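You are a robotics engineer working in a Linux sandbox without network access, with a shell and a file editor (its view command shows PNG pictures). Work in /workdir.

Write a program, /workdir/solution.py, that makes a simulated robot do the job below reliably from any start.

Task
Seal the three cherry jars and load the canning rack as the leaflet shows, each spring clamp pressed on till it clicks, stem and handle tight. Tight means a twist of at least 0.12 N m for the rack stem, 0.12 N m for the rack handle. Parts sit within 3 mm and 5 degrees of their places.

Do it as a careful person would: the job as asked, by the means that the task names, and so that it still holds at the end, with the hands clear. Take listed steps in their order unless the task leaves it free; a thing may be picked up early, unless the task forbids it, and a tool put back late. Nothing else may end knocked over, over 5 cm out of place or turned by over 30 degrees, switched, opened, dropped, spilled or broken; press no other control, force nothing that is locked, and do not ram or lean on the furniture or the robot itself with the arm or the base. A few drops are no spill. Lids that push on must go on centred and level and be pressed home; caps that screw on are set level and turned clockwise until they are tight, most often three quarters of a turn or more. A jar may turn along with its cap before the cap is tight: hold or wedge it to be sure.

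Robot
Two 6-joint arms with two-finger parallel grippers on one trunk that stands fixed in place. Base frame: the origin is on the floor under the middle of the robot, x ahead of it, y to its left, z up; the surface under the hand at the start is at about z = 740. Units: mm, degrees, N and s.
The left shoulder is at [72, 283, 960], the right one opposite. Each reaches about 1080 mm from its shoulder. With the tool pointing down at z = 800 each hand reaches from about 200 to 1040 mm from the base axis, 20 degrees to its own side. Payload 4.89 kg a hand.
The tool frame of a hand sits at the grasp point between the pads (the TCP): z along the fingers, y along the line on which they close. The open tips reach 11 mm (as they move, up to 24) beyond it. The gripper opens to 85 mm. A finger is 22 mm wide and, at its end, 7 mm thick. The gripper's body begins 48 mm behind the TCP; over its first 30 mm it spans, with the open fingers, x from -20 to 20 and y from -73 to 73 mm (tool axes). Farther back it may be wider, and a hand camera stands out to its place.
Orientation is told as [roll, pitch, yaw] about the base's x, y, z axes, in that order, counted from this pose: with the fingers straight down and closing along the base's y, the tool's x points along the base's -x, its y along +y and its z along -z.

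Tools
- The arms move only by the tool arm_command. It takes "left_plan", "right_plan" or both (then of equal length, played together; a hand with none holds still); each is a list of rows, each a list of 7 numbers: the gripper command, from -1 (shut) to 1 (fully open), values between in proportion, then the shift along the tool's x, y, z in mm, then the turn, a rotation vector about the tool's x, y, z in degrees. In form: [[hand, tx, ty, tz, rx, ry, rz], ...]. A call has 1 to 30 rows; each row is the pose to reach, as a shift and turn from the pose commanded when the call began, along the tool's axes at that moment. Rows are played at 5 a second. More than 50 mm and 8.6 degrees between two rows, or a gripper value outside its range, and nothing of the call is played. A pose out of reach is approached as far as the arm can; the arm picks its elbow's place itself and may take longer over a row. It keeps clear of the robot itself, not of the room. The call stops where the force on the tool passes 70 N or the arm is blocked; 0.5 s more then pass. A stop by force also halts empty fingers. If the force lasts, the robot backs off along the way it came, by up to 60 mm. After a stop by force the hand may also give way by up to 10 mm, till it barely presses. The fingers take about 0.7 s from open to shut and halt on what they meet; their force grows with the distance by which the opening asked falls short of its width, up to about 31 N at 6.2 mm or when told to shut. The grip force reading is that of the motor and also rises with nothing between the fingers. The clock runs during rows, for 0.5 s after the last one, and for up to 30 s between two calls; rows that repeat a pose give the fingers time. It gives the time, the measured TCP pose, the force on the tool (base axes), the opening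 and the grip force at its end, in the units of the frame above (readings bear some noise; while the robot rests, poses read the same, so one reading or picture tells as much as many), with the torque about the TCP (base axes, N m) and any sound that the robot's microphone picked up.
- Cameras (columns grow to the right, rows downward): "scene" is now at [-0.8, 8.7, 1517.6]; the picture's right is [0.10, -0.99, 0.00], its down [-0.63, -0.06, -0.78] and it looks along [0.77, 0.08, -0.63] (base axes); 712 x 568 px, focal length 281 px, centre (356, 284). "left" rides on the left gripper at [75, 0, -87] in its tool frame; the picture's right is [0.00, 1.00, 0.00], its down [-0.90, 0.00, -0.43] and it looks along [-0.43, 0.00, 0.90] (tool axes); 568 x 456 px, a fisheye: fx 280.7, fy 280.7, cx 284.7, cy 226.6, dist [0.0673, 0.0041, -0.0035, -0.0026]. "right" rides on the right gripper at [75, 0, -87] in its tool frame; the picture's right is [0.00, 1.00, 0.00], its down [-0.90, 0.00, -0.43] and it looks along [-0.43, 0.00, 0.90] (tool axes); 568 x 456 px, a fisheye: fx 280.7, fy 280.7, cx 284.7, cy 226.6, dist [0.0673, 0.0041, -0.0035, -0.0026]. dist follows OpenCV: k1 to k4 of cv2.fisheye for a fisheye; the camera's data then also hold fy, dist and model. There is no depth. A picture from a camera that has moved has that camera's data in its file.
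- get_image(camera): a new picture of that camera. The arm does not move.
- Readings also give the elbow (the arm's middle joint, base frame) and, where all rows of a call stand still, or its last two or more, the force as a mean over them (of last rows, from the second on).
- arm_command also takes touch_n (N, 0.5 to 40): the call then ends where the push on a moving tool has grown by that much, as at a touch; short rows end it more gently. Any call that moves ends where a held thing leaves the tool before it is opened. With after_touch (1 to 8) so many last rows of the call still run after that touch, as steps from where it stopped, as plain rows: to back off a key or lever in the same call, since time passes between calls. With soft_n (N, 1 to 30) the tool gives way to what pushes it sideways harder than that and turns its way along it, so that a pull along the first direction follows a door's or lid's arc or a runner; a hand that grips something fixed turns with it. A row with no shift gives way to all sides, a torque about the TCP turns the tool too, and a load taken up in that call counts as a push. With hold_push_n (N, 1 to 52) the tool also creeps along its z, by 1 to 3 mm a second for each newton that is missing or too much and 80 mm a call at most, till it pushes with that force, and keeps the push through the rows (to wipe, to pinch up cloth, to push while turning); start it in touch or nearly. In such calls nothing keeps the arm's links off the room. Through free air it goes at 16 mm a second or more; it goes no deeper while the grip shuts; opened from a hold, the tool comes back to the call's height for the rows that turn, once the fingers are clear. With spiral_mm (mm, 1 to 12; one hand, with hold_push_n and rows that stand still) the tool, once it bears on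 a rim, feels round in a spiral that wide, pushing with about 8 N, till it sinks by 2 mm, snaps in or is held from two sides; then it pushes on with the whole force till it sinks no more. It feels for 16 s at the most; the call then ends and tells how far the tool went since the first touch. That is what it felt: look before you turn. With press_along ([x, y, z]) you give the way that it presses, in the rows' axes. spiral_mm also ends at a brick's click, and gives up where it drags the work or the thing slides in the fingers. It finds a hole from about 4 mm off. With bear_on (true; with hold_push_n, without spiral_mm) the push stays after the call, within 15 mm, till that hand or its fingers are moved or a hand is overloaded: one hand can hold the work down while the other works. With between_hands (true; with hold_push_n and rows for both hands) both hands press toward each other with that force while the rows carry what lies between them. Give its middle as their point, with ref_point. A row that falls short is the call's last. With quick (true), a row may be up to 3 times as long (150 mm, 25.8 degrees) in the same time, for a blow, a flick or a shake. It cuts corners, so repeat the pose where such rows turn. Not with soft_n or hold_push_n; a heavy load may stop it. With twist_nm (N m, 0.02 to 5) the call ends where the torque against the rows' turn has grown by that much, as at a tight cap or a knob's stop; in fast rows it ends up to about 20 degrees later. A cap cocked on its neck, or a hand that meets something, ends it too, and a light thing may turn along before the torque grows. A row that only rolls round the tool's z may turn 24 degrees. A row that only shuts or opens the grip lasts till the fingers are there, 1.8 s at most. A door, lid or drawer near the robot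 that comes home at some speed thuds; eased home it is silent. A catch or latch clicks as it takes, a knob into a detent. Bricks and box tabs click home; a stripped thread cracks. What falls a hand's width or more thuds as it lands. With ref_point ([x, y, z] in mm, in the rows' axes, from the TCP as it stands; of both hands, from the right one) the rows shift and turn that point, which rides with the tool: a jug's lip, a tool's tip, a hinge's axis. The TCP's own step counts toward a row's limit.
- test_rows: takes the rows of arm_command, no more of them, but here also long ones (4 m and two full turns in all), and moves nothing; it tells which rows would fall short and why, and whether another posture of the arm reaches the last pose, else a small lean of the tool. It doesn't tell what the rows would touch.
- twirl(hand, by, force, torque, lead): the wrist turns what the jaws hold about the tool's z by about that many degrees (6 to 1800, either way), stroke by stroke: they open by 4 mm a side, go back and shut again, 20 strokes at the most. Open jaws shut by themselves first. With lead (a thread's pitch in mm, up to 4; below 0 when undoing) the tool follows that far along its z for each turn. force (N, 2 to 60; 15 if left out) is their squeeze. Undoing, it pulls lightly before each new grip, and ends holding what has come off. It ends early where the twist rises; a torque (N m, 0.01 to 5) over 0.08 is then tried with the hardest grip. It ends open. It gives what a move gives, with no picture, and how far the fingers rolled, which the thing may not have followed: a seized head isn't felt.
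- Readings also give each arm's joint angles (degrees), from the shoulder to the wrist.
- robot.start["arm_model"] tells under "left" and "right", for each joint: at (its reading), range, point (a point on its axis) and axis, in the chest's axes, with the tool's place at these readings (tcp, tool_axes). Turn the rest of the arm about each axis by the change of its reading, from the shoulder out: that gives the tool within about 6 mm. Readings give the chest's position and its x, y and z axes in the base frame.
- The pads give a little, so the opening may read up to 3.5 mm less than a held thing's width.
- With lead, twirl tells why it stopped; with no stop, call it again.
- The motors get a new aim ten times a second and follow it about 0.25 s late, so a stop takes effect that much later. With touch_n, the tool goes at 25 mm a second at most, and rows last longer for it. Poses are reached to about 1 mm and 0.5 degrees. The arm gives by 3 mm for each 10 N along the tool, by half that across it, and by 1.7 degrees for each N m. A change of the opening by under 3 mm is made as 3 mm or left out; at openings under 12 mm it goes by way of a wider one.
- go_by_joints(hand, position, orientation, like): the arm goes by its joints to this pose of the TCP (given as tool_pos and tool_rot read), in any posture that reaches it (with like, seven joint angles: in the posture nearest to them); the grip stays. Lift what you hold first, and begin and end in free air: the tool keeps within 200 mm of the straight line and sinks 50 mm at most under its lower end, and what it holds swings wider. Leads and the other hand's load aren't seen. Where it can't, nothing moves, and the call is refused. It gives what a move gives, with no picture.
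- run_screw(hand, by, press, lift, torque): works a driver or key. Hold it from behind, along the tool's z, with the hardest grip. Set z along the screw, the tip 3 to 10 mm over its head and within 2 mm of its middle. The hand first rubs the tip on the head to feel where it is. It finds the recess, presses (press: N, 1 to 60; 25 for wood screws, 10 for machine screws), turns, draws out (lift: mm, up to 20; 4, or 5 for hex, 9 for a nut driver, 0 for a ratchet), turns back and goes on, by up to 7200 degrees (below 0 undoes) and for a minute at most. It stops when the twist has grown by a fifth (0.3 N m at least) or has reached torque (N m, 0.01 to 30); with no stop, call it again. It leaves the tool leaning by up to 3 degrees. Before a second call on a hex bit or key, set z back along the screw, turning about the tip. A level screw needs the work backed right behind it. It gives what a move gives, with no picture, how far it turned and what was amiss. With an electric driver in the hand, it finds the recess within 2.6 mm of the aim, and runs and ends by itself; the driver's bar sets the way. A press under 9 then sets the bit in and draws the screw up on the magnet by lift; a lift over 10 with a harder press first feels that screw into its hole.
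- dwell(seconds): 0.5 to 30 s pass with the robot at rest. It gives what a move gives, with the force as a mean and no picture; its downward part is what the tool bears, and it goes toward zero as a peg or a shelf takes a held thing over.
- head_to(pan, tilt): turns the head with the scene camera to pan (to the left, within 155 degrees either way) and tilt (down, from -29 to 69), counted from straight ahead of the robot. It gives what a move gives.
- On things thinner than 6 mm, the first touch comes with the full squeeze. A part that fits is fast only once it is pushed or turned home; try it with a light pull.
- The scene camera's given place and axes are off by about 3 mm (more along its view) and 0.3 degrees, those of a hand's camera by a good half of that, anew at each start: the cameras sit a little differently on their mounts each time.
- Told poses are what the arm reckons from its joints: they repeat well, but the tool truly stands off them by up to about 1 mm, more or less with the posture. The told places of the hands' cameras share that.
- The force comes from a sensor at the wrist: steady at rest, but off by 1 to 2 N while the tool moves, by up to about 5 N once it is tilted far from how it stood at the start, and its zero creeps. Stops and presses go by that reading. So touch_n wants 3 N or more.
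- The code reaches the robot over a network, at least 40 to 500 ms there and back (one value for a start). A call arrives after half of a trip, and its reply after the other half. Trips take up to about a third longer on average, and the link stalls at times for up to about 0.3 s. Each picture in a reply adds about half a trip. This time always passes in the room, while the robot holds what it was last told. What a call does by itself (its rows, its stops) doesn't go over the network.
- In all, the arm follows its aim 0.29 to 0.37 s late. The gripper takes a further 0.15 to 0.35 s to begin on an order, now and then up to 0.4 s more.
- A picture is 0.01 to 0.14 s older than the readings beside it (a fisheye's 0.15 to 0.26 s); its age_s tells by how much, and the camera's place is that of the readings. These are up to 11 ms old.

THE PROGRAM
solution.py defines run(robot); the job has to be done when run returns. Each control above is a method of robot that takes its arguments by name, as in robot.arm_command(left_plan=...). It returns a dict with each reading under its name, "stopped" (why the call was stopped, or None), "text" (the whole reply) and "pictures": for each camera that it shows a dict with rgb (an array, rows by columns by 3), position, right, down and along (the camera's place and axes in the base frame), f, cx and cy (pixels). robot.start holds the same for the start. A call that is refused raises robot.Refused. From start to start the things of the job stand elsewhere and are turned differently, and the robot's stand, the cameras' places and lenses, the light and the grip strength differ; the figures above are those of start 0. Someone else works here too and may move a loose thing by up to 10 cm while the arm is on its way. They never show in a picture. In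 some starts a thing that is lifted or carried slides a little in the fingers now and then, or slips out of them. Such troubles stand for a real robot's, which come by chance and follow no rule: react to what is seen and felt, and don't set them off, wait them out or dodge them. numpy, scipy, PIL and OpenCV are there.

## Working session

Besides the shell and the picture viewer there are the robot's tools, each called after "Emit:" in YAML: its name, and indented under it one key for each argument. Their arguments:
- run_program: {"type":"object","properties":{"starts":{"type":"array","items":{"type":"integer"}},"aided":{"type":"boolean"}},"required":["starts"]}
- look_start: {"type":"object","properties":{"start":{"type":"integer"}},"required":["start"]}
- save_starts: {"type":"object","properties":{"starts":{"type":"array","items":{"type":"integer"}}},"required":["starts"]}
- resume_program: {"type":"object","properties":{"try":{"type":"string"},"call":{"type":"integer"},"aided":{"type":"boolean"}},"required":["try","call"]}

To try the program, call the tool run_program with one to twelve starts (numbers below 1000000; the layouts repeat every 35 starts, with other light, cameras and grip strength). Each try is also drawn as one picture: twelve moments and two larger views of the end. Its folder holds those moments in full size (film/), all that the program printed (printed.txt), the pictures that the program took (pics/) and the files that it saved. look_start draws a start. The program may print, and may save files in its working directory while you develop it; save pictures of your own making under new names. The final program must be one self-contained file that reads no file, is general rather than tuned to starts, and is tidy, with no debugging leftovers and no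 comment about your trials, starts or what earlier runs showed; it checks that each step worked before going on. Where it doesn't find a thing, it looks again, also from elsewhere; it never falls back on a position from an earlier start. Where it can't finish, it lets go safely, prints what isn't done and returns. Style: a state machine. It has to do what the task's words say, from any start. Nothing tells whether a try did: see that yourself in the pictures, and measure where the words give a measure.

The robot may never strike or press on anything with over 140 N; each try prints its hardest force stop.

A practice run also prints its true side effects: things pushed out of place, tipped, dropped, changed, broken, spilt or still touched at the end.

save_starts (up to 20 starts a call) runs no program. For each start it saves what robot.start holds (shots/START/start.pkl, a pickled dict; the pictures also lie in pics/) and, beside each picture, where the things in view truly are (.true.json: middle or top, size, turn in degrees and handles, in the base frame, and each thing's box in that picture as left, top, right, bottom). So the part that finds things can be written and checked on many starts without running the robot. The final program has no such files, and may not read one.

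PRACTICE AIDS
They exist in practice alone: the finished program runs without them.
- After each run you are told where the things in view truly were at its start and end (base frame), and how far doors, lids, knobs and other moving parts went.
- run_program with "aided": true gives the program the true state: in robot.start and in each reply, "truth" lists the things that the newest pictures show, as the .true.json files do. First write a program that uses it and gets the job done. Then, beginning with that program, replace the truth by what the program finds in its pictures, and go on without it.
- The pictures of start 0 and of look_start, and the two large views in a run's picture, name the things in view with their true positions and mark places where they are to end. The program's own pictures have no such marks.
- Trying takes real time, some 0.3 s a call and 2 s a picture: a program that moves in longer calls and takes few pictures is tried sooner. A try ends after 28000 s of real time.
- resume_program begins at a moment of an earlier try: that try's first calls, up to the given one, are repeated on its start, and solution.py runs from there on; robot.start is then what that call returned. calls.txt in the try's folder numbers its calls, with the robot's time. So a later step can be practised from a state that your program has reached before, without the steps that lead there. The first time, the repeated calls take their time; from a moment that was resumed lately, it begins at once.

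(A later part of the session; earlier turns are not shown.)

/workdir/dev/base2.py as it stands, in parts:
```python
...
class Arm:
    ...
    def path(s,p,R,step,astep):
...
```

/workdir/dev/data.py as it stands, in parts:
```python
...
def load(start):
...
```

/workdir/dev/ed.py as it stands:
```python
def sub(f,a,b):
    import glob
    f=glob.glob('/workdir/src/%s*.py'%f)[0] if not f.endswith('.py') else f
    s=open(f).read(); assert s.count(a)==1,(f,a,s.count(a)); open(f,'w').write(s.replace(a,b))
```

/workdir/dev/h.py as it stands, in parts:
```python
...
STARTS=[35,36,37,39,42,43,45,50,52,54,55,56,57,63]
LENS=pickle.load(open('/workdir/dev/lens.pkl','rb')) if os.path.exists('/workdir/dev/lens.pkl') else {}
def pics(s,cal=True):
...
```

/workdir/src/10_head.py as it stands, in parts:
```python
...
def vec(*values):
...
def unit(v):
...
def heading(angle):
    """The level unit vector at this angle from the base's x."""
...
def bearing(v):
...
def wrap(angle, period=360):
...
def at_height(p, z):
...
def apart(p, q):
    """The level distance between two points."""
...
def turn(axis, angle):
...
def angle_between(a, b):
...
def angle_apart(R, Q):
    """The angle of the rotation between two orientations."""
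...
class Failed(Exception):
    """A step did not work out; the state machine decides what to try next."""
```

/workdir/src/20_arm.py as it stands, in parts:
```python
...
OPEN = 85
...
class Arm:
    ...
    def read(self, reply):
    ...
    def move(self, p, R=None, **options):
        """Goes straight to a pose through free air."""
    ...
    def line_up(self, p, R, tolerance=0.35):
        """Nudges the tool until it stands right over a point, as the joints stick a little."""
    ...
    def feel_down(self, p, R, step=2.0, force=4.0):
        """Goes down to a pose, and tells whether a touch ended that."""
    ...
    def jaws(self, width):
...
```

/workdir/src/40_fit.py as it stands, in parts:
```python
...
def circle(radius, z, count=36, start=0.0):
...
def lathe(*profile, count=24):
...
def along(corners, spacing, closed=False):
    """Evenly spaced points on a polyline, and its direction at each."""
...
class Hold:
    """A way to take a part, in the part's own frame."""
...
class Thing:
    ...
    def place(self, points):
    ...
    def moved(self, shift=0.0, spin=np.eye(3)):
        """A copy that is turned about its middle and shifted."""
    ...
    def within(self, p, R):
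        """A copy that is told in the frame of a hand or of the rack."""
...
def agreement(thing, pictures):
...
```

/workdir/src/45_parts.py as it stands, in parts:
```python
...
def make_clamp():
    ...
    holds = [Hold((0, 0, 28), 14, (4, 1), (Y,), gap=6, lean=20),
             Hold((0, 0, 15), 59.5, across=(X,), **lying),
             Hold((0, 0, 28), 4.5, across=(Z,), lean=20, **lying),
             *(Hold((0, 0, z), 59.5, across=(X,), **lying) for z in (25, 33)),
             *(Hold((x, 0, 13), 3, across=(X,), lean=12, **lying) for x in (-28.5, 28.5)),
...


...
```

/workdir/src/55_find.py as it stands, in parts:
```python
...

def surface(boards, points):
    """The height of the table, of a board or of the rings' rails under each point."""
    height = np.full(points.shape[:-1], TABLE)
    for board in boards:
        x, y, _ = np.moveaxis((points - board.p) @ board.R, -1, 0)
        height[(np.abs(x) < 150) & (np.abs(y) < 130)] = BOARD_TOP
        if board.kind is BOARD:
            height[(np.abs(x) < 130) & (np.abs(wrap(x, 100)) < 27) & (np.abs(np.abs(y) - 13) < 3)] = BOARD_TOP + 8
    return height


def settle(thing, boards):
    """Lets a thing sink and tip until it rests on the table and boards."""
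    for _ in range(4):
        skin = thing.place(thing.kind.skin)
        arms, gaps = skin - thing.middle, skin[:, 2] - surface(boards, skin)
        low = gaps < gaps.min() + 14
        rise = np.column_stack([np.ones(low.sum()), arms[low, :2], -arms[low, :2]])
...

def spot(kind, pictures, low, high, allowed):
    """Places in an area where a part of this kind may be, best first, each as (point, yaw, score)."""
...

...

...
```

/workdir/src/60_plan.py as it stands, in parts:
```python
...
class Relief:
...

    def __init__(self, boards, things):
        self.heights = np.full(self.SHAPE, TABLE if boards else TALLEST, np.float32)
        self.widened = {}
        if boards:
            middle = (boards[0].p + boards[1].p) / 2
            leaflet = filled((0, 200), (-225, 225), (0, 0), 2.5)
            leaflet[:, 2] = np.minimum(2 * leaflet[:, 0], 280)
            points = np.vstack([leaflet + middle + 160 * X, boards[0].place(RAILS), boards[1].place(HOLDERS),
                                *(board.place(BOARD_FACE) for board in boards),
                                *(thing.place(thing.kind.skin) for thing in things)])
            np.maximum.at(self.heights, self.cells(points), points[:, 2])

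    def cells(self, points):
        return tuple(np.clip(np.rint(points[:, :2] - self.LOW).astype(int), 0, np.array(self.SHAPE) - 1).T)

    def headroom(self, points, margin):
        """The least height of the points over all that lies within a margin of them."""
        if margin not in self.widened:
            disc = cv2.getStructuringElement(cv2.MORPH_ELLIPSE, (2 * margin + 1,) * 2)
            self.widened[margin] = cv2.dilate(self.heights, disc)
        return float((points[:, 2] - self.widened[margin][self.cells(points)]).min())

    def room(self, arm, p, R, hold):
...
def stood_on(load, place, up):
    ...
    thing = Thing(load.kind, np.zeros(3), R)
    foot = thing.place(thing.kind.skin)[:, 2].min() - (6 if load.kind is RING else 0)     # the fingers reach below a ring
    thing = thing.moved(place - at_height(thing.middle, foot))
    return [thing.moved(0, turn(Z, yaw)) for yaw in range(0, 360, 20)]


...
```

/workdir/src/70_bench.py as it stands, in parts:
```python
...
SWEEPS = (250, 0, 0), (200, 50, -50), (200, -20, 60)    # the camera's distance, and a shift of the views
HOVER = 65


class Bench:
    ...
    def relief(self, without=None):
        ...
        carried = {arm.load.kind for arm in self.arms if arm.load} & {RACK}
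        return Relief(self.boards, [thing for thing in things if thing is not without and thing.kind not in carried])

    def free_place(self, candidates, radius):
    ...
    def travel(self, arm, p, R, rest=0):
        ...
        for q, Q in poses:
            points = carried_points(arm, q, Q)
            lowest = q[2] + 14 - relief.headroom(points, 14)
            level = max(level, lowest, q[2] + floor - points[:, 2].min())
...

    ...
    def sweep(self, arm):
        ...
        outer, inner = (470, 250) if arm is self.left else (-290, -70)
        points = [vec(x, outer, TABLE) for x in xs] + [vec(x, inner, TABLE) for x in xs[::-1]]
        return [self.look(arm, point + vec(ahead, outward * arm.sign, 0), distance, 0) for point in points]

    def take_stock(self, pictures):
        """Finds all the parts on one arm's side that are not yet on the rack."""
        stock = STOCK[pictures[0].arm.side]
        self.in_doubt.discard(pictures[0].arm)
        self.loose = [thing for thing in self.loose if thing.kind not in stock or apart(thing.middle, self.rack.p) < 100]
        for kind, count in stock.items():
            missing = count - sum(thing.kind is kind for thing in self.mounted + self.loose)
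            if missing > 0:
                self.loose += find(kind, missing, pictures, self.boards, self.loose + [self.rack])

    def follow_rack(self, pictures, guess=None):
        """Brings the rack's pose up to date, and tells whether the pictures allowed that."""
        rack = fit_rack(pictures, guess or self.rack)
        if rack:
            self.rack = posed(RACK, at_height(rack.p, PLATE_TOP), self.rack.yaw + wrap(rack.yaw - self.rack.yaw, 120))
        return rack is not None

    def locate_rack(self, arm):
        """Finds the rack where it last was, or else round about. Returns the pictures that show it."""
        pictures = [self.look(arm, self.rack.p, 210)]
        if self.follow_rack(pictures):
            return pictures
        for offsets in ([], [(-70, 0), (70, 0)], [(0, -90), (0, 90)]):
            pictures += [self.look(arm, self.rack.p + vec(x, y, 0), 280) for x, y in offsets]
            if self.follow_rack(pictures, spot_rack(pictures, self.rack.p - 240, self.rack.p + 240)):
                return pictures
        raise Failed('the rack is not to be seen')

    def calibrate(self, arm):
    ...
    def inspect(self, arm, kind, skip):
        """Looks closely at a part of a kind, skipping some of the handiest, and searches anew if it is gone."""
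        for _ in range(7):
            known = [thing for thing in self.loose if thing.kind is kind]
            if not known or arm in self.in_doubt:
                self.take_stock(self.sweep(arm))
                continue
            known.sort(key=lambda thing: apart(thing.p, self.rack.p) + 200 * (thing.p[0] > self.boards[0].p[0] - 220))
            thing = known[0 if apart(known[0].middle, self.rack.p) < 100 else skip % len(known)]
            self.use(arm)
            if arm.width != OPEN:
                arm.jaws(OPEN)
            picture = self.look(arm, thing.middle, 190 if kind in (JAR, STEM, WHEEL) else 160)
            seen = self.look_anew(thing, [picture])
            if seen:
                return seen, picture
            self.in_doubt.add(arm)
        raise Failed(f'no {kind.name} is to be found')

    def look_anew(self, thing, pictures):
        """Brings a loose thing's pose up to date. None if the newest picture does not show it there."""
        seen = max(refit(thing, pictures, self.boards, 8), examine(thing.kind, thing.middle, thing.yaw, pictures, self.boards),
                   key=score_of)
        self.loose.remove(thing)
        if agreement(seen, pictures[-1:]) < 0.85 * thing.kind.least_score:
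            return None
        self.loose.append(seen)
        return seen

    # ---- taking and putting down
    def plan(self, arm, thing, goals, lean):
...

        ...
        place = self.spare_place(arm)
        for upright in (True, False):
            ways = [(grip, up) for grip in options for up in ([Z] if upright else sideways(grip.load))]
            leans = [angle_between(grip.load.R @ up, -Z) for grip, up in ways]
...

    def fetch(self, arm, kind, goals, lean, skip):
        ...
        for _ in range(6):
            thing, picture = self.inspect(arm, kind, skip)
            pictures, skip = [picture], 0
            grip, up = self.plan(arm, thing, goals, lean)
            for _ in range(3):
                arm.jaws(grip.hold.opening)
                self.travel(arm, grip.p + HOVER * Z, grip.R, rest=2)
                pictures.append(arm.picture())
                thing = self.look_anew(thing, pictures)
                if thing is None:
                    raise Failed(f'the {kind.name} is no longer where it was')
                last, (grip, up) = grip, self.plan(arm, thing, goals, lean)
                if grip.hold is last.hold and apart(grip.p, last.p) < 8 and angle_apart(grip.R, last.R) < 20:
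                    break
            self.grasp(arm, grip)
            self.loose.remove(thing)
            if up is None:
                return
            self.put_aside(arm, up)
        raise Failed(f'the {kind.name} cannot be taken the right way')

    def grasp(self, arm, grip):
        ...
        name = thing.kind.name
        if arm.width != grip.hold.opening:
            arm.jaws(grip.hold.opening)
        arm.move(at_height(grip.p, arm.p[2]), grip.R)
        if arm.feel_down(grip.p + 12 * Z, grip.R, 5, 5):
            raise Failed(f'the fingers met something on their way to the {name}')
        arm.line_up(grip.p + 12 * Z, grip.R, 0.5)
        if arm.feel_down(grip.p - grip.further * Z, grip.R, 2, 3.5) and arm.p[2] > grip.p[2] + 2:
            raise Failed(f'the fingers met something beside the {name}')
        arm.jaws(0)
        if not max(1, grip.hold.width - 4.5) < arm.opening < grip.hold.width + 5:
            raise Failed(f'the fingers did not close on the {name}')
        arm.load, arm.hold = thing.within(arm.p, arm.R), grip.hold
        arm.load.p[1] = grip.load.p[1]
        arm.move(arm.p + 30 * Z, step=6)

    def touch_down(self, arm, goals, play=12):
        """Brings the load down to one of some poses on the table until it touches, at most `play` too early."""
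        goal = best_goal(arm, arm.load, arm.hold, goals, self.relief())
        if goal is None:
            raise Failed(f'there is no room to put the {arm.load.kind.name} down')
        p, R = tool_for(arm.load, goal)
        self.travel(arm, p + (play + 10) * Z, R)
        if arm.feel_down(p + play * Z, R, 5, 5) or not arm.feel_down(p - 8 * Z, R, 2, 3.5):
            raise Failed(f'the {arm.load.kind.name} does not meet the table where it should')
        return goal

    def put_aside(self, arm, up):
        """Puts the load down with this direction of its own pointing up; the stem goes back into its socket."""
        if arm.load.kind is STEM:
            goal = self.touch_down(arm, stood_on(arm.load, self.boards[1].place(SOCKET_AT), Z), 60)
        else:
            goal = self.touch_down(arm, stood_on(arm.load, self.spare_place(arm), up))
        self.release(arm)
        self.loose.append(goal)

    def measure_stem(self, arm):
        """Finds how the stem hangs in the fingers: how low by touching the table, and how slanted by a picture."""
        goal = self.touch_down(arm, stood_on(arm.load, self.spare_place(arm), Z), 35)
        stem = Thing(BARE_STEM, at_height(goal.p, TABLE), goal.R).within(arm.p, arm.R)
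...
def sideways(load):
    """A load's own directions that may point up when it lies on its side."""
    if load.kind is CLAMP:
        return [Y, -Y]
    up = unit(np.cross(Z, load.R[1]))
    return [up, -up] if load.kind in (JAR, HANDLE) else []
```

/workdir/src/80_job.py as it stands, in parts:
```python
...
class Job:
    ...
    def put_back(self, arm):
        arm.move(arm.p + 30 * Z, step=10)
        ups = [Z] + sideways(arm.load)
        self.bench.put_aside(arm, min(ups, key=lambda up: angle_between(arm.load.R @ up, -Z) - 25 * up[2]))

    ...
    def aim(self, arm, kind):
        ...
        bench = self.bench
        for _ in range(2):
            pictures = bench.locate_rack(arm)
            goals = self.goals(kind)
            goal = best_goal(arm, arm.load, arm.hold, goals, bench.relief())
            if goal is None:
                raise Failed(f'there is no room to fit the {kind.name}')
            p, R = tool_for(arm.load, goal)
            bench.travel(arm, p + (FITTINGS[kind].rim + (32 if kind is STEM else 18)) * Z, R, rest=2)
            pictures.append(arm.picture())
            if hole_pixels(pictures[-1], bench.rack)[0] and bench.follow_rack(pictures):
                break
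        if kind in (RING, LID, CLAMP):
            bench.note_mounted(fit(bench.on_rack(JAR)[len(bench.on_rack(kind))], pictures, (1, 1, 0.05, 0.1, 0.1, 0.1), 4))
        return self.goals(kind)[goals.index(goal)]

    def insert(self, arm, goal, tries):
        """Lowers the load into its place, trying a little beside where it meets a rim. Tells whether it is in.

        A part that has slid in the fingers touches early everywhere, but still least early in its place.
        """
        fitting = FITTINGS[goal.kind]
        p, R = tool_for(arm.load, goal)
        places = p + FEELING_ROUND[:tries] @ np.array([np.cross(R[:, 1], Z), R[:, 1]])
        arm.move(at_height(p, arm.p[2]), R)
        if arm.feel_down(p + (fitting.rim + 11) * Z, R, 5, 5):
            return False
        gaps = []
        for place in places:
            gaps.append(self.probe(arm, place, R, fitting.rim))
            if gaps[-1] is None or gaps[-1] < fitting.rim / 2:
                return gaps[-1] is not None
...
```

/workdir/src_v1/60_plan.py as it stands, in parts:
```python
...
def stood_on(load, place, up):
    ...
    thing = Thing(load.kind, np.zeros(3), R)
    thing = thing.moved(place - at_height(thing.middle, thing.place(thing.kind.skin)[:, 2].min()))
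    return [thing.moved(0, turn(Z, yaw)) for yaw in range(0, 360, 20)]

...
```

```bash
cd /workdir && cp -r src src_v2
cat > /tmp/e.py <<'E'
import sys; sys.path.insert(0,'/workdir/dev')
from ed import sub
# ---- relief / ground
sub('60','''    def __init__(self, boards, things):
        self.heights = np.full(self.SHAPE, TABLE if boards else TALLEST, np.float32)
        self.widened = {}
        if boards:
            middle = (boards[0].p + boards[1].p) / 2
            leaflet = filled((0, 200), (-225, 225), (0, 0), 2.5)
            leaflet[:, 2] = np.minimum(2 * leaflet[:, 0], 280)
            points = np.vstack([leaflet + middle + 160 * X, boards[0].place(RAILS), boards[1].place(HOLDERS),
                                *(board.place(BOARD_FACE) for board in boards),
                                *(thing.place(thing.kind.skin) for thing in things)])
            np.maximum.at(self.heights, self.cells(points), points[:, 2])

    def cells(self, points):
        return tuple(np.clip(np.rint(points[:, :2] - self.LOW).astype(int), 0, np.array(self.SHAPE) - 1).T)

    def headroom(self, points, margin):
        """The least height of the points over all that lies within a margin of them."""
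        if margin not in self.widened:
            disc = cv2.getStructuringElement(cv2.MORPH_ELLIPSE, (2 * margin + 1,) * 2)
            self.widened[margin] = cv2.dilate(self.heights, disc)
        return float((points[:, 2] - self.widened[margin][self.cells(points)]).min())
''','''    def __init__(self, things, boards=(), floor=TABLE):
        self.heights = np.full(self.SHAPE, floor, np.float32)
        self.widened = {}
        surfaces = [thing.place(thing.kind.skin) for thing in things]
        if boards:
            leaflet = filled((0, 200), (-225, 225), (0, 0), 2.5)
            leaflet[:, 2] = np.minimum(2 * leaflet[:, 0], 280)
            surfaces += [leaflet + (boards[0].p + boards[1].p) / 2 + 160 * X, boards[0].place(RAILS),
                         boards[1].place(HOLDERS), *(board.place(BOARD_FACE) for board in boards)]
        for points in surfaces:
            np.maximum.at(self.heights, self.cells(points), points[:, 2])

    def cells(self, points):
        return tuple(np.clip(np.rint(points[:, :2] - self.LOW).astype(int), 0, np.array(self.SHAPE) - 1).T)

    def tops(self, points, margin):
        """The height of the tallest thing within a margin of each point."""
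        if margin not in self.widened:
            disc = cv2.getStructuringElement(cv2.MORPH_ELLIPSE, (2 * margin + 1,) * 2)
            self.widened[margin] = cv2.dilate(self.heights, disc)
        return self.widened[margin][self.cells(points)]

    def headroom(self, points, margin):
        return float((points[:, 2] - self.tops(points, margin)).min())
''')
sub('70','''        return Relief(self.boards, [thing for thing in things if thing is not without and thing.kind not in carried])
''','''        things = [thing for thing in things if thing is not without and thing.kind not in carried]
        return Relief(things, self.boards, TABLE if self.boards else TALLEST)

    def ground(self):
        return Ground(self.boards, [self.rack] + self.on_rack())
''')
sub('55','''def surface(boards, points):
    """The height of the table, of a board or of the rings' rails under each point."""
    height = np.full(points.shape[:-1], TABLE)
    for board in boards:
        x, y, _ = np.moveaxis((points - board.p) @ board.R, -1, 0)
        height[(np.abs(x) < 150) & (np.abs(y) < 130)] = BOARD_TOP
        if board.kind is BOARD:
            height[(np.abs(x) < 130) & (np.abs(wrap(x, 100)) < 27) & (np.abs(np.abs(y) - 13) < 3)] = BOARD_TOP + 8
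    return height


def settle(thing, boards):
    """Lets a thing sink and tip until it rests on the table and boards."""
    for _ in range(4):
        skin = thing.place(thing.kind.skin)
        arms, gaps = skin - thing.middle, skin[:, 2] - surface(boards, skin)
''','''class Ground:
    """What loose parts may rest on: the table, the boards, and the rack with what is on it."""

    def __init__(self, boards, fixtures):
        self.boards, self.fixtures, self.relief = boards, fixtures, Relief(fixtures)

    def under(self, points):
        """The height of what lies under each point; what rises well above a point stands beside it."""
        tops = self.relief.tops(points, 2)
        height = np.where(tops < points[:, 2] + 20, tops, PLATE_TOP)
        for board in self.boards:
            x, y, _ = ((points - board.p) @ board.R).T
            height[(np.abs(x) < 150) & (np.abs(y) < 130) & (height < BOARD_TOP)] = BOARD_TOP
            if board.kind is BOARD:
                height[(np.abs(x) < 130) & (np.abs(wrap(x, 100)) < 27) & (np.abs(np.abs(y) - 13) < 3)] = BOARD_TOP + 8
        return height


def settle(thing, ground):
    """Lets a thing sink and tip until it rests on the ground."""
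    for _ in range(4):
        skin = thing.place(thing.kind.skin)
        arms, gaps = skin - thing.middle, skin[:, 2] - ground.under(skin)
''')
# ---- small fixes
sub('60',"""    foot = thing.place(thing.kind.skin)[:, 2].min() - (6 if load.kind is RING else 0)     # the fingers reach below a ring
    thing = thing.moved(place - at_height(thing.middle, foot))
""","""    thing = thing.moved(place - at_height(thing.middle, thing.place(thing.kind.skin)[:, 2].min()))
""")
sub('45',"""             Hold((0, 0, 15), 59.5, across=(X,), **lying),
""","""             Hold((0, 0, 15), 60, (5, 2.5), (X,), gap=9, mounts=False),
             Hold((0, 0, 15), 60, across=(X,), **lying),
""")
sub('45',"Hold((0, 0, z), 59.5,","Hold((0, 0, z), 60,")
E
python3 /tmp/e.py; grep -n "boards" src/55_find.py | head -50; cat dev/t8.py dev/h.py dev/t17.py | head -120
```

```text
7:    """What loose parts may rest on: the table, the boards, and the rack with what is on it."""
9:    def __init__(self, boards, fixtures):
10:        self.boards, self.fixtures, self.relief = boards, fixtures, Relief(fixtures)
16:        for board in self.boards:
53:def spot_boards(pictures):
54:    """The boards to the left and to the right, found by their wooden colour and their size."""
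65:    boards = [posed(BOARD, at_height(grid.xy[cell], BOARD_TOP), float(yaws[cell])) for cell in grid.peaks(score, 300, 0.4, 2)]
66:    boards = [fit(board, best_views(pictures, board.p, 4), (20, 20, 0.1, 0.1, 0.1, 10), 14) for board in boards]
67:    if len(boards) < 2 or min(board.score for board in boards) < 0.2:
69:    left, right = sorted(boards, key=lambda board: -board.p[1])
175:def guesses(kind, point, yaw, boards):
178:        return [settle(posed(kind, point, angle, tilt), boards) for angle in yaws]
184:            other = settle(posed(kind, point + step * heading(angle), yaw, tilt), boards)
200:                for z in {float(surface(boards, point)) + 1, BOARD_TOP + 9}]
207:    return [posed(kind, at_height(point, surface(boards, point) + 22), yaw + angle) for angle in (-10, 0, 10)]
210:def refit(thing, pictures, boards, reach=4):
215:    rested = settle(free, boards)
222:def examine(kind, point, yaw, pictures, boards, reach=12):
227:    best = max(map(rough, guesses(kind, point, yaw, boards)), key=score_of)
232:    return refit(best, pictures, boards)
244:def find(kind, count, pictures, boards, others):
246:    low, high = work_area(boards, pictures[0].arm)
249:        free = ~in_leaflet(boards, points)
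257:        places = [(boards[1].place(vec(x, 75, 39)), boards[1].yaw + 90) for x in BLOCKS_AT] + places[:33]
259:        places = [(boards[1].place(SOCKET_AT + 64 * Z), 0)] + places[:8]
266:            thing = examine(kind, point, yaw, best_views(pictures, point, 3), boards)
274:def work_area(boards, arm):
276:    board = boards[arm.side == 'right']
281:def in_leaflet(boards, points):
282:    """Whether points lie where the leaflet stands, behind the gap between the boards."""
283:    middle = (boards[0].p + boards[1].p) / 2
from h import *
import multiprocessing as mp
cv2.setNumThreads(1)
NAMES={'jar':'cherry jar','ring':'rubber ring','lid':'glass lid','clamp':'spring clamp','wheel':'retainer wheel','handle':'rack handle','stem':'rack stem'}
BC={'jar':(0,0,37),'ring':(4,0,1),'lid':(0,0,5.5),'clamp':(0,0,18),'wheel':(0,0,6),'handle':(0,0,16),'stem':(0,0,54)}
def one(s):
    P=pics(s); S=[p for p in P if p.tag=='survey']
    for p in S: p.arm.sign=1 if p.side=='left' else -1
    t0=time.time(); B=spot_boards(S); rack=spot_rack(S,(450,-250),(1050,300)); things=[rack]; out='%d '%s
    for side,kinds in(('left',((JAR,3),(RING,3),(LID,3))),('right',((WHEEL,1),(HANDLE,1),(STEM,1),(CLAMP,3)))):
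        V=[p for p in S if p.side==side]
        for k,n in kinds:
            F=find(k,n,V,B,things); things+=F; T=truths(V,NAMES[k.name]); out+=' '+k.name[:2]
            for th in F:
                t=min(T,key=lambda t:apart(t['centre'],th.middle)); e=np.linalg.norm(th.place(vec(*BC[k.name]))-t['centre']); dt=th.tilt-t['tilt']
                per={'ring':360,'clamp':180}.get(k.name); dy=wrap(th.yaw-t['yaw'],per) if per else 0
                out+=' %d'%(th.score*100)+('(e%.0f t%.0f/%d y%.0f)'%(e,th.tilt,t['tilt'],dy) if e>3.5 or abs(dt)>4 or abs(dy)>4 else '')
            if len(F)<n: out+=' MISS'
    return out+' %.0fs'%(time.time()-t0),[(t.kind.name,t.p,t.R) for t in B+things]
if __name__=='__main__':
    with mp.Pool(2) as pool: R=pool.map(one,STARTS)
    print('\n'.join(r[0] for r in R)); pickle.dump([r[1] for r in R],open('scenes.pkl','wb'))
import glob,types,time,pickle,os,sys
for f in sorted(glob.glob('/workdir/src/[1-6]*.py')): exec(compile(open(f).read(),f,'exec'))
from data import load,save
np.set_printoptions(precision=1,suppress=True,linewidth=200)
STARTS=[35,36,37,39,42,43,45,50,52,54,55,56,57,63]
LENS=pickle.load(open('/workdir/dev/lens.pkl','rb')) if os.path.exists('/workdir/dev/lens.pkl') else {}
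def pics(s,cal=True):
    out=[]; arms={k:types.SimpleNamespace(side=k,lens=LENS.get((s,k),np.zeros(6)) if cal else np.zeros(6)) for k in('left','right')}
    for d in load(s):
        a=arms[d['side']]; a.p,a.R,a.opening=d['p'],d['R'],d['opening']
        P=Picture(d,a); P.tag=d['tag']; P.truth=d['truth']; P.side=d['side']; out.append(P)
    return out
def truths(P,name):
    T=[]
    for p in P:
        for t in p.truth:
            if t['name']==name and all(apart(t['centre'],u['centre'])>6 for u in T): T.append(t)
    return T
def u8(a,sc=255): return np.clip(np.squeeze(a)*sc,0,255).astype(np.uint8)
def overlay(thing,p,half=50,size=200,draw=True):
    uv=p.project(thing.middle); h=half*p.focal[0]/np.linalg.norm(thing.middle-p.position); k=size/2/h
    im=cv2.warpAffine(p.rgb,np.array([[1/k,0,uv[0]-h],[0,1/k,uv[1]-h]]),(size,size),flags=cv2.INTER_CUBIC|cv2.WARP_INVERSE_MAP)
    c=edge_candidates(thing,p,3) if draw else None
    if c:
        g=(c[3]*np.exp(-.5*(c[2]/c[4])**2)).max(1)
        for q,v in zip((p.project(c[0])-uv+h)*k,g): cv2.circle(im,(int(round(q[0])),int(round(q[1]))),1 if size>260 else 0,(0,255,0) if v>.3 else (0,80,255),-1)
    cv2.putText(im,'%.2f t%d'%(thing.score,thing.tilt),(2,11),0,.4,(255,0,255),1)
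    return im
from t16 import *
M={'cherry jar':(JAR,37),'rubber ring':(RING,1),'glass lid':(LID,5.5),'spring clamp':(CLAMP,17),'retainer wheel':(WHEEL,6),'rack stem':(STEM,54),'rack handle':(HANDLE,16)}
def scene(s):
    T=truth(s); b=Bench.__new__(Bench); b.arms=b.left,b.right=fake_arm('left',vec(700,300,900)),fake_arm('right'); b.mounted=[]; b.loose=[]
    for t in T:
        if t['name'] in M:
            k,h=M[t['name']]; R=turn(Z,t['yaw'])@turn(X,t['tilt']); c=vec(*t['centre'])
            if k is RING: c=c-4*R[:,0]
            if k is STEM: R=turn(Z,t['yaw'])
            b.loose.append(Thing(k,c-R@vec(0,0,h),R))
    st=[t for t in b.loose if t.kind is STEM]; rg=sorted([t for t in b.loose if t.kind is RING],key=lambda t:t.p[0])
    if not st or len(rg)<3: return None
    b.boards=[Thing(BOARD,at_height(rg[1].p,740),np.eye(3)),Thing(PARTS_BOARD,at_height(st[0].p-vec(100,75,0),740),np.eye(3))]
    m=(b.boards[0].p+b.boards[1].p)/2; b.rack=posed(RACK,at_height(m-220*X,PLATE_TOP),0); return b
if __name__=='__main__':
  for s in range(35):
    b=scene(s)
    if b is None: print(s,'incomplete'); continue
    out=[]
    for kind,arm in((STEM,b.right),(JAR,b.left),(RING,b.left),(LID,b.left),(CLAMP,b.right),(WHEEL,b.right),(HANDLE,b.right)):
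        for t in sorted([t for t in b.loose if t.kind is kind],key=lambda t:apart(t.p,b.rack.p)):
            if kind is JAR and t.tilt>2 or kind in(LID,HANDLE) and t.tilt>2: t2=settle(t,b.boards) if 0 else t
            h={STEM:10,JAR:0,RING:66,LID:68,CLAMP:56,WHEEL:91,HANDLE:108}[kind]
            goals=[Thing(kind,at_height(b.rack.place(SEATS[0]),747+h),turn(Z,y)) for y in range(0,360,20)]
            try:
                g,up=b.plan(arm,t,goals,1 if kind is HANDLE else 21); hi=[h is g.hold for h in kind.holds].index(True)
                if g.cost>40 or kind is CLAMP and hi>1: out.append('%s t%d h%d c%d %s'%(kind.name[:2],t.tilt,hi,g.cost,'' if up is None else 'Z' if up is Z else 'side'))
            except Failed as e: out.append('%s t%d FAIL %s'%(kind.name,t.tilt,t.middle))
            b.loose.remove(t)
    print(s,' | '.join(out),flush=True)
```

```bash
cd /workdir && cat > /tmp/e.py <<'E'
import sys; sys.path.insert(0,'/workdir/dev')
from ed import sub
s=open('/workdir/src/55_find.py').read()
a=s.index('def spot(kind'); b=s.index('def in_leaflet')
new='''def spot(kind, pictures, low, high, allowed, lift=0):
    """Rough poses in an area at which a part of this kind may be, best first. lift raises the search over the table."""
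    grid = Map(low, high, 1.25 if kind in (LID, CLAMP) else 2.0)
    hints = []

    def note(z, tilt, score, yaws):
        points = np.dstack([grid.xy, np.full(grid.shape, z + lift)])
        for cell in grid.peaks(np.where(allowed(points), score, -1), 25, 0.01, 12):
            hints.append(replace(posed(kind, points[cell], float(yaws[cell]), tilt), score=float(score[cell])))

    def colour(cue, z, inside, outside, yaws=(0,), tilt=0):
        layer = blur(grid.fuse(pictures, z + lift, cue), 0.7)
        note(z, tilt, *grid.match(np.dstack([layer, -layer]), region_template(inside, outside), yaws))

    def contour(derivative, z, shape, yaws=(0,), tilt=0):
        layers = blur(grid.fuse(pictures, z + lift, directed(derivative)), 0.6)
        note(z, tilt, *grid.match(layers - layers.mean(2, keepdims=True), contour_template(*shape), yaws))

    disc = lathe((5, 0), (10, 0), (15, 0))
    if kind is JAR:
        for z in 767, 800:
            colour(redness, z, disc, circle(42, 0))
    elif kind is RING:
        for z in 745, 757:
            colour(orangeness, z, circle(25.3, 0), lathe((17, 0), (34, 0), count=18))
    elif kind is WHEEL:
        colour(blueness, 748, circle(55, 0), circle(66, 0))
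    elif kind is HANDLE:
        colour(blackness, 765, disc, circle(32, 0, 72))
    elif kind is STEM:
        for z, tilt in (755, 90), (812, 0):
            colour(blackness, z, lathe((4, 0), (8, 0)), circle(22, 0, 48), tilt=tilt)
    elif kind is LID:
        for z in 747, 755:
            contour(crisp_edge, z, along(circle(28, 0), 3, True))
    else:
        lying, edge = posed(CLAMP, np.zeros(3), 0, 90), CLAMP.contours[0]
        for z in 754, 762:
            contour(thin_line, z, (lying.place(edge.points), edge.tangents @ lying.R.T), range(0, 360, 5), 90)
        beside = np.vstack([filled((-26, 26), (y, y), (0, 0)) for y in (-14, -12, 12, 14)])
        colour(steeliness, 779, filled((-26, 26), (-3, 3), (0, 0)), beside, range(0, 180, 10))
    return sorted(hints, key=score_of, reverse=True)


def guesses(hint, ground):
    """The ways in which a part may stand or lie near a rough pose."""
    kind, point = hint.kind, hint.middle

    def resting(yaws, tilt):
        return [settle(posed(kind, point, yaw, tilt), ground) for yaw in yaws]

    def near_edges(step, yaw=0, tilt=0):
        """Beside an edge, a small shift decides whether the part tips over it."""
        found = resting([yaw], tilt)
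        for angle in range(0, 360, 90):
            other = settle(posed(kind, point + step * heading(angle), yaw, tilt), ground)
            if all(angle_between(other.R[:, 2], thing.R[:, 2]) + angle_between(other.R[:, 1], thing.R[:, 1]) > 7
                   or abs(other.middle[2] - thing.middle[2]) > 4 for thing in found):
                found.append(other)
        return found

    def spun(things, angles):
        return [thing.moved(0, turn(thing.R[:, 2], angle)) for thing in things for angle in angles]

    if kind is JAR:
        return near_edges(14) + resting(range(0, 360, 30), 90)
    if kind is HANDLE:
        return near_edges(6) + resting([0], 180) + resting(range(0, 360, 40), 60)
    if kind is LID:
        return near_edges(6)
    if kind is WHEEL:
        return spun(resting([0], 0), range(0, 60, 8))
    if kind is RING:
        return spun(near_edges(6), range(0, 360, 15))
    if kind is STEM:
        if hint.tilt > 45:
            return resting(range(0, 360, 20), 90)
        return [posed(kind, at_height(point, BOARD_TOP + 58), yaw) for yaw in (0, 20, 40)]
    if 45 < hint.tilt < 135:
        return near_edges(6, bearing(hint.R[:, 2]) + 90, 90)
    return spun(resting([hint.yaw], 0) + resting([hint.yaw], 180), (-10, 0, 10))


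def refit(thing, pictures, ground, reach=4):
    """Fits a loose thing anew, resting on what is under it wherever the pictures allow that."""
    free = fit(thing, pictures, (reach, reach, 2, 4, 4, 8), reach)
    if thing.kind is STEM and free.tilt < 15:
        return fit(posed(STEM, at_height(free.middle, BOARD_TOP + 58), free.yaw), pictures, LEVEL, 8)
    rested = settle(free, ground)
    if abs(rested.middle[2] - free.middle[2]) > 7 or angle_apart(rested.R, free.R) > 10:
        return free
    rested = fit(rested, pictures, LEVEL, 5)
    return rested if rested.score > 0.8 * free.score else free


def examine(hint, pictures, ground, reach=12):
    """The pose near a rough one that explains the pictures best."""
    def rough(guess):
        return fit(guess, pictures, (reach, reach, 2, 4, 4, 15), reach)

    best = max(map(rough, guesses(hint, ground)), key=score_of)
    if hint.kind is JAR and best.tilt > 45:
        turned = best.moved(0, turn(Z, 180))
        others = [rough(jar.moved(step * jar.R[:, 2])) for jar in (best, turned) for step in (-12, 0, 12)]
        best = max([best] + others, key=score_of)
    return refit(best, pictures, ground)


def score_of(thing):
    return thing.score


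def footprint(thing):
    """How near to a thing's middle no other thing's middle can be."""
    return {RACK: 100, WHEEL: 62, JAR: 40, RING: 40, LID: 40}.get(thing.kind, 19)


def find(kind, count, pictures, ground, others, area):
    """Up to so many parts of a kind that the pictures show in an area of the table, apart from the other things."""
    def allowed(points):
        free = ~in_leaflet(ground.boards, points)
        for other in others:
            for core in other.place(np.outer((12, 37, 62), Z)) if other.kind is JAR else [other.middle]:
                free &= np.linalg.norm((points - core)[..., :2], axis=-1) > footprint(other)
        return free

    board, hints = ground.boards[1], spot(kind, pictures, *area, allowed)
    if kind is CLAMP:
        hints = [posed(CLAMP, board.place(vec(x, 75, 23)), board.yaw + 90) for x in BLOCKS_AT] + hints[:33]
    elif kind is STEM:
        hints = [posed(STEM, board.place(SOCKET_AT + 58 * Z))] + hints[:8]
    else:
        hints = hints[:2 * count + 2]
    found = []
    for hint in hints:
        sure = [thing for thing in found if thing.score > kind.least_score + 0.15]
        if len(sure) < count and all(apart(hint.middle, thing.middle) > footprint(thing) for thing in sure):
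            thing = examine(hint, best_views(pictures, hint.middle, 3), ground)
            if thing.score > kind.least_score and allowed(thing.middle):
                found.append(thing)
                found.sort(key=score_of, reverse=True)
                found = [a for k, a in enumerate(found) if all(apart(a.middle, b.middle) > footprint(b) for b in found[:k])]
    return found[:count]


def find_on_rack(kind, pictures, ground):
    """A part that has fallen onto the rack or against it, or None."""
    rack = ground.fixtures[0]

    def allowed(points):
        free = np.linalg.norm((points - rack.p)[..., :2], axis=-1) < 150
        for other in ground.fixtures:
            if other.kind is kind:
                free &= np.linalg.norm(points - other.middle, axis=-1) > 25
        return free

    found = []
    for lift in (7, 75):
        for hint in spot(kind, pictures, rack.p - 190, rack.p + 190, allowed, lift)[:5]:
            found.append(examine(hint, best_views(pictures, hint.middle, 4), ground))
    found = [thing for thing in found if thing.score > kind.least_score + 0.05 and allowed(thing.middle)]
    return max(found, key=score_of, default=None)


'''
open('/workdir/src/55_find.py','w').write(s[:a]+new+s[b:])

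sub('70','''        points = [vec(x, outer, TABLE) for x in xs] + [vec(x, inner, TABLE) for x in xs[::-1]]
        return [self.look(arm, point + vec(ahead, outward * arm.sign, 0), distance, 0) for point in points]

    def take_stock(self, pictures):
        """Finds all the parts on one arm's side that are not yet on the rack."""
        stock = STOCK[pictures[0].arm.side]
        self.in_doubt.discard(pictures[0].arm)
        self.loose = [thing for thing in self.loose if thing.kind not in stock or apart(thing.middle, self.rack.p) < 100]
        for kind, count in stock.items():
            missing = count - sum(thing.kind is kind for thing in self.mounted + self.loose)
            if missing > 0:
                self.loose += find(kind, missing, pictures, self.boards, self.loose + [self.rack])
''','''        points = [vec(x, outer, TABLE) for x in xs] + [vec(x, inner, TABLE) for x in xs[::-1]]
        return [self.look(arm, point + vec(ahead, outward * arm.sign, 0), distance, 0) for point in points]

    def missing(self, arm):
        """How many of each of an arm's kinds of parts are not accounted for."""
        return Counter(STOCK[arm.side]) - Counter(thing.kind for thing in self.mounted + self.loose)

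    def take_stock(self, pictures):
        """Finds all the parts on one arm's side that are not yet on the rack."""
        arm = pictures[0].arm
        self.in_doubt.discard(arm)
        self.loose = [thing for thing in self.loose
                      if thing.kind not in STOCK[arm.side] or apart(thing.middle, self.rack.p) < footprint(self.rack)]
        x, y, _ = self.boards[arm is self.right].p
        ys = sorted((y + 280 * arm.sign, y - 400 * arm.sign))
        self.find_missing(pictures, ((x - 370, ys[0]), (x + 275, ys[1])))

    def find_missing(self, pictures, area):
        for kind, count in self.missing(pictures[0].arm).items():
            self.loose += find(kind, count, pictures, self.ground(), self.loose + [self.rack], area)

    def search(self, arm):
        """Looks for all of an arm's parts anew: on its side of the table, then round the rack, then on the rack."""
        self.take_stock(self.sweep(arm))
        if not self.missing(arm):
            return
        pictures = self.locate_rack(arm)
        pictures += [self.look(arm, self.rack.p + offset, 220) for offset in circle(110, 0, 6, 23 * self.sweeps[arm])]
        self.find_missing(pictures, ((self.boards[0].p[0] - 420, self.rack.p[1] - 330), self.rack.p + 330))
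        self.loose += filter(None, [find_on_rack(kind, pictures, self.ground()) for kind in self.missing(arm)])
''')
sub('70','''        for _ in range(7):
            known = [thing for thing in self.loose if thing.kind is kind]
            if not known or arm in self.in_doubt:
                self.take_stock(self.sweep(arm))
                continue
            known.sort(key=lambda thing: apart(thing.p, self.rack.p) + 200 * (thing.p[0] > self.boards[0].p[0] - 220))
            thing = known[0 if apart(known[0].middle, self.rack.p) < 100 else skip % len(known)]
            self.use(arm)
            if arm.width != OPEN:
                arm.jaws(OPEN)
            picture = self.look(arm, thing.middle, 190 if kind in (JAR, STEM, WHEEL) else 160)
            seen = self.look_anew(thing, [picture])
            if seen:
                return seen, picture
            self.in_doubt.add(arm)
        raise Failed(f'no {kind.name} is to be found')

    def look_anew(self, thing, pictures):
        """Brings a loose thing's pose up to date. None if the newest picture does not show it there."""
        seen = max(refit(thing, pictures, self.boards, 8), examine(thing.kind, thing.middle, thing.yaw, pictures, self.boards),
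                   key=score_of)
        self.loose.remove(thing)
        if agreement(seen, pictures[-1:]) < 0.85 * thing.kind.least_score:
            return None
        self.loose.append(seen)
        return seen
''','''        for _ in range(2):
            if arm in self.in_doubt or all(thing.kind is not kind for thing in self.loose):
                self.search(arm)
            known = [thing for thing in self.loose if thing.kind is kind]
            if known:
                known.sort(key=lambda thing: apart(thing.p, self.rack.p) + 200 * (thing.p[0] > self.boards[0].p[0] - 220))
                thing = known[0 if apart(known[0].middle, self.rack.p) < 150 and skip < 3 else skip % len(known)]
                pictures = [self.look_closely(arm, thing)]
                seen = self.look_anew(thing, pictures)
                if seen:
                    return seen, pictures
                self.loose.remove(thing)
                self.in_doubt.add(arm)
        raise Failed(f'no {kind.name} is to be found')

    def look_closely(self, arm, thing):
        self.use(arm)
        if arm.width != OPEN:
            arm.jaws(OPEN)
        return self.look(arm, thing.middle, 190 if thing.kind in (JAR, STEM, WHEEL) else 160)

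    def look_anew(self, thing, pictures):
        """Brings a loose thing's pose up to date. None if the newest picture does not show it there."""
        ground = self.ground()
        seen = max(refit(thing, pictures, ground, 8), examine(thing, pictures, ground), key=score_of)
        if agreement(seen, pictures[-1:]) < 0.85 * thing.kind.least_score:
            return None
        self.loose[self.loose.index(thing)] = seen
        return seen
''')
sub('70','''            thing, picture = self.inspect(arm, kind, skip)
            pictures, skip = [picture], 0
            grip, up = self.plan(arm, thing, goals, lean)
            for _ in range(3):
                arm.jaws(grip.hold.opening)
                self.travel(arm, grip.p + HOVER * Z, grip.R, rest=2)
                pictures.append(arm.picture())
                thing = self.look_anew(thing, pictures)
                if thing is None:
                    raise Failed(f'the {kind.name} is no longer where it was')
                last, (grip, up) = grip, self.plan(arm, thing, goals, lean)
                if grip.hold is last.hold and apart(grip.p, last.p) < 8 and angle_apart(grip.R, last.R) < 20:
                    break
            self.grasp(arm, grip)
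            self.loose.remove(thing)
            if up is None:
                return
            self.put_aside(arm, up)
        raise Failed(f'the {kind.name} cannot be taken the right way')
''','''            thing, pictures = self.inspect(arm, kind, skip)
            grip, up = self.plan(arm, thing, goals, lean)
            for _ in range(3):
                self.hover(arm, grip)
                pictures.append(arm.picture())
                thing = self.look_anew(thing, pictures) or self.look_anew(thing, pictures + [self.look_closely(arm, thing)])
                if thing is None:
                    raise Failed(f'the {kind.name} is no longer where it was')
                last, (grip, up) = grip, self.plan(arm, thing, goals, lean)
                if grip.hold is last.hold and apart(grip.p, last.p) < 8 and angle_apart(grip.R, last.R) < 20:
                    break
            self.grasp(arm, grip)
            self.loose.remove(thing)
            if up is None:
                return
            self.put_aside(arm, up)
            skip = 0
        raise Failed(f'the {kind.name} cannot be taken the right way')

    def hover(self, arm, grip):
        if arm.width != grip.hold.opening:
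            arm.jaws(grip.hold.opening)
        self.travel(arm, grip.p + HOVER * Z, grip.R, rest=2)
''')
sub('70','''        if arm.width != grip.hold.opening:
            arm.jaws(grip.hold.opening)
        arm.move(at_height(grip.p, arm.p[2]), grip.R)
        if arm.feel_down(grip.p + 12 * Z, grip.R, 5, 5):
            raise Failed(f'the fingers met something on their way to the {name}')
        arm.line_up(grip.p + 12 * Z, grip.R, 0.5)
        if arm.feel_down(grip.p - grip.further * Z, grip.R, 2, 3.5) and arm.p[2] > grip.p[2] + 2:
            raise Failed(f'the fingers met something beside the {name}')
        arm.jaws(0)
        if not max(1, grip.hold.width - 4.5) < arm.opening < grip.hold.width + 5:
            raise Failed(f'the fingers did not close on the {name}')
        arm.load, arm.hold = thing.within(arm.p, arm.R), grip.hold
        arm.load.p[1] = grip.load.p[1]
''','''        self.hover(arm, grip)
        if arm.feel_down(grip.p + 12 * Z, grip.R, 5, 5):
            raise Failed(f'the fingers met something on their way to the {name}')
        outward = unit(at_height(grip.p - thing.middle, 0))
        for shift in (0, 0.8, 1.6) if thing.kind is RING else (0,):     # a ring's tab hardly stands out from the rails
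            p = grip.p + shift * outward
            arm.line_up(at_height(p, arm.p[2]), grip.R, 0.3 if shift else 0.5)
            if not arm.feel_down(p - grip.further * Z, grip.R, 2, 3.5) or arm.p[2] < p[2] + 2:
                break
            arm.move(arm.p + 6 * Z)
        else:
            raise Failed(f'the fingers met something beside the {name}')
        arm.jaws(0)
        if not max(1, grip.hold.width - 4.5) < arm.opening < grip.hold.width + 5:
            raise Failed(f'the fingers did not close on the {name}')
        arm.load, arm.hold = thing.within(arm.p, arm.R), grip.hold
        arm.load.p[1] = grip.load.p[1]
''')
sub('70','''    def touch_down(self, arm, goals, play=12):
        """Brings the load down to one of some poses on the table until it touches, at most `play` too early."""
        goal = best_goal(arm, arm.load, arm.hold, goals, self.relief())
        if goal is None:
            raise Failed(f'there is no room to put the {arm.load.kind.name} down')
        p, R = tool_for(arm.load, goal)
        self.travel(arm, p + (play + 10) * Z, R)
        if arm.feel_down(p + play * Z, R, 5, 5) or not arm.feel_down(p - 8 * Z, R, 2, 3.5):
            raise Failed(f'the {arm.load.kind.name} does not meet the table where it should')
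        return goal

    def put_aside(self, arm, up):
        """Puts the load down with this direction of its own pointing up; the stem goes back into its socket."""
        if arm.load.kind is STEM:
            goal = self.touch_down(arm, stood_on(arm.load, self.boards[1].place(SOCKET_AT), Z), 60)
        else:
            goal = self.touch_down(arm, stood_on(arm.load, self.spare_place(arm), up))
        self.release(arm)
        self.loose.append(goal)
''','''    def touch_down(self, arm, goals):
        """Brings the load down toward one of some poses on the table until it or a fingertip touches."""
        relief, name = self.relief(), arm.load.kind.name
        raised = ([goal.moved(rise * Z) for goal in goals] for rise in (0, 3, 8))
        goal = next(filter(None, (best_goal(arm, arm.load, arm.hold, poses, relief) for poses in raised)), None)
        if goal is None:
            raise Failed(f'there is no room to put the {name} down')
        p, R = tool_for(arm.load, goal)
        early = 10 + SLIDES.get(arm.load.kind, 0)
        self.travel(arm, p + (early + 10) * Z, R)
        if arm.feel_down(p + early * Z, R, 5, 5) or not arm.feel_down(p - 12 * Z, R, 2, 3.5):
            raise Failed(f'the {name} does not meet the table where it should')
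        return goal

    def put_aside(self, arm, up):
        """Puts the load down with this direction of its own pointing up."""
        goal = self.touch_down(arm, stood_on(arm.load, self.spare_place(arm), up))
        self.release(arm)
        self.loose.append(goal)
''')
sub('70',"stood_on(arm.load, self.spare_place(arm), Z), 35)","stood_on(arm.load, self.spare_place(arm), Z))")
sub('70','''    if load.kind is CLAMP:
        return [Y, -Y]
    up = unit(np.cross(Z, load.R[1]))
    return [up, -up] if load.kind in (JAR, HANDLE) else []
''','''    up = Y if load.kind is CLAMP else unit(np.cross(Z, load.R[1]))
    return [] if load.kind in (RING, LID, WHEEL) else [up, -up]


def ways_up(load):
    """A load's own directions that may point up when it is put down; the stem would not stay standing."""
    return [Z] * (load.kind is not STEM) + sideways(load)
''')
sub('70',"        for upright in (True, False):\n","        for upright in (True, False)[thing.kind is STEM:]:\n")
sub('80','''        ups = [Z] + sideways(arm.load)
        self.bench.put_aside(arm, min(ups, key=''','''        self.bench.put_aside(arm, min(ways_up(arm.load), key=''')
sub('80','''        arm.jaws(grip.hold.opening)
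        bench.travel(arm, grip.p + HOVER * Z, grip.R, rest=2)
''','''        bench.hover(arm, grip)
''')
sub('80',"(FITTINGS[kind].rim + (32 if kind is STEM else 18))","(FITTINGS[kind].rim + 18 + 0.6 * SLIDES.get(kind, 0))")
sub('70',"HOVER = 65\n","HOVER = 65\nSLIDES = {JAR: 26, STEM: 26}    # how far the long parts can slide down and yet stay in the fingers\n")
sub('70','''            points = carried_points(arm, q, Q)
            lowest''','''            points = carried_points(arm, q, Q)
            lowest''')
E
python3 /tmp/e.py; sed -n 60,78p src/70_bench.py
```

```text
            if other is not arm and self.active is not arm:
                self.park(other)
        self.active = arm

    def park(self, arm):
        self.travel(arm, vec(420, 460 * arm.sign, 1000), tool_axes(0))

    def travel(self, arm, p, R, rest=0):
        """Goes to a pose, or as near over it as is free, high enough to clear all on the way."""
        relief = self.relief()
        poses = [(arm.p, arm.R)] + arm.line((arm.p, arm.R), (p, R), 15)
        shiftable = [thing for thing in self.loose if thing.kind is not STEM and any(apart(thing.p, q) < 220 for q, _ in poses)]
        floor = max([BOARD_TOP] + [thing.place(thing.kind.skin)[:, 2].max() for thing in shiftable]) + 10
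        lowest, level = 0, 0
        for q, Q in poses:
            points = carried_points(arm, q, Q)
            lowest = q[2] + 14 - relief.headroom(points, 14)
            level = max(level, lowest, q[2] + floor - points[:, 2].min())
        p = at_height(p, max(p[2], lowest))
```

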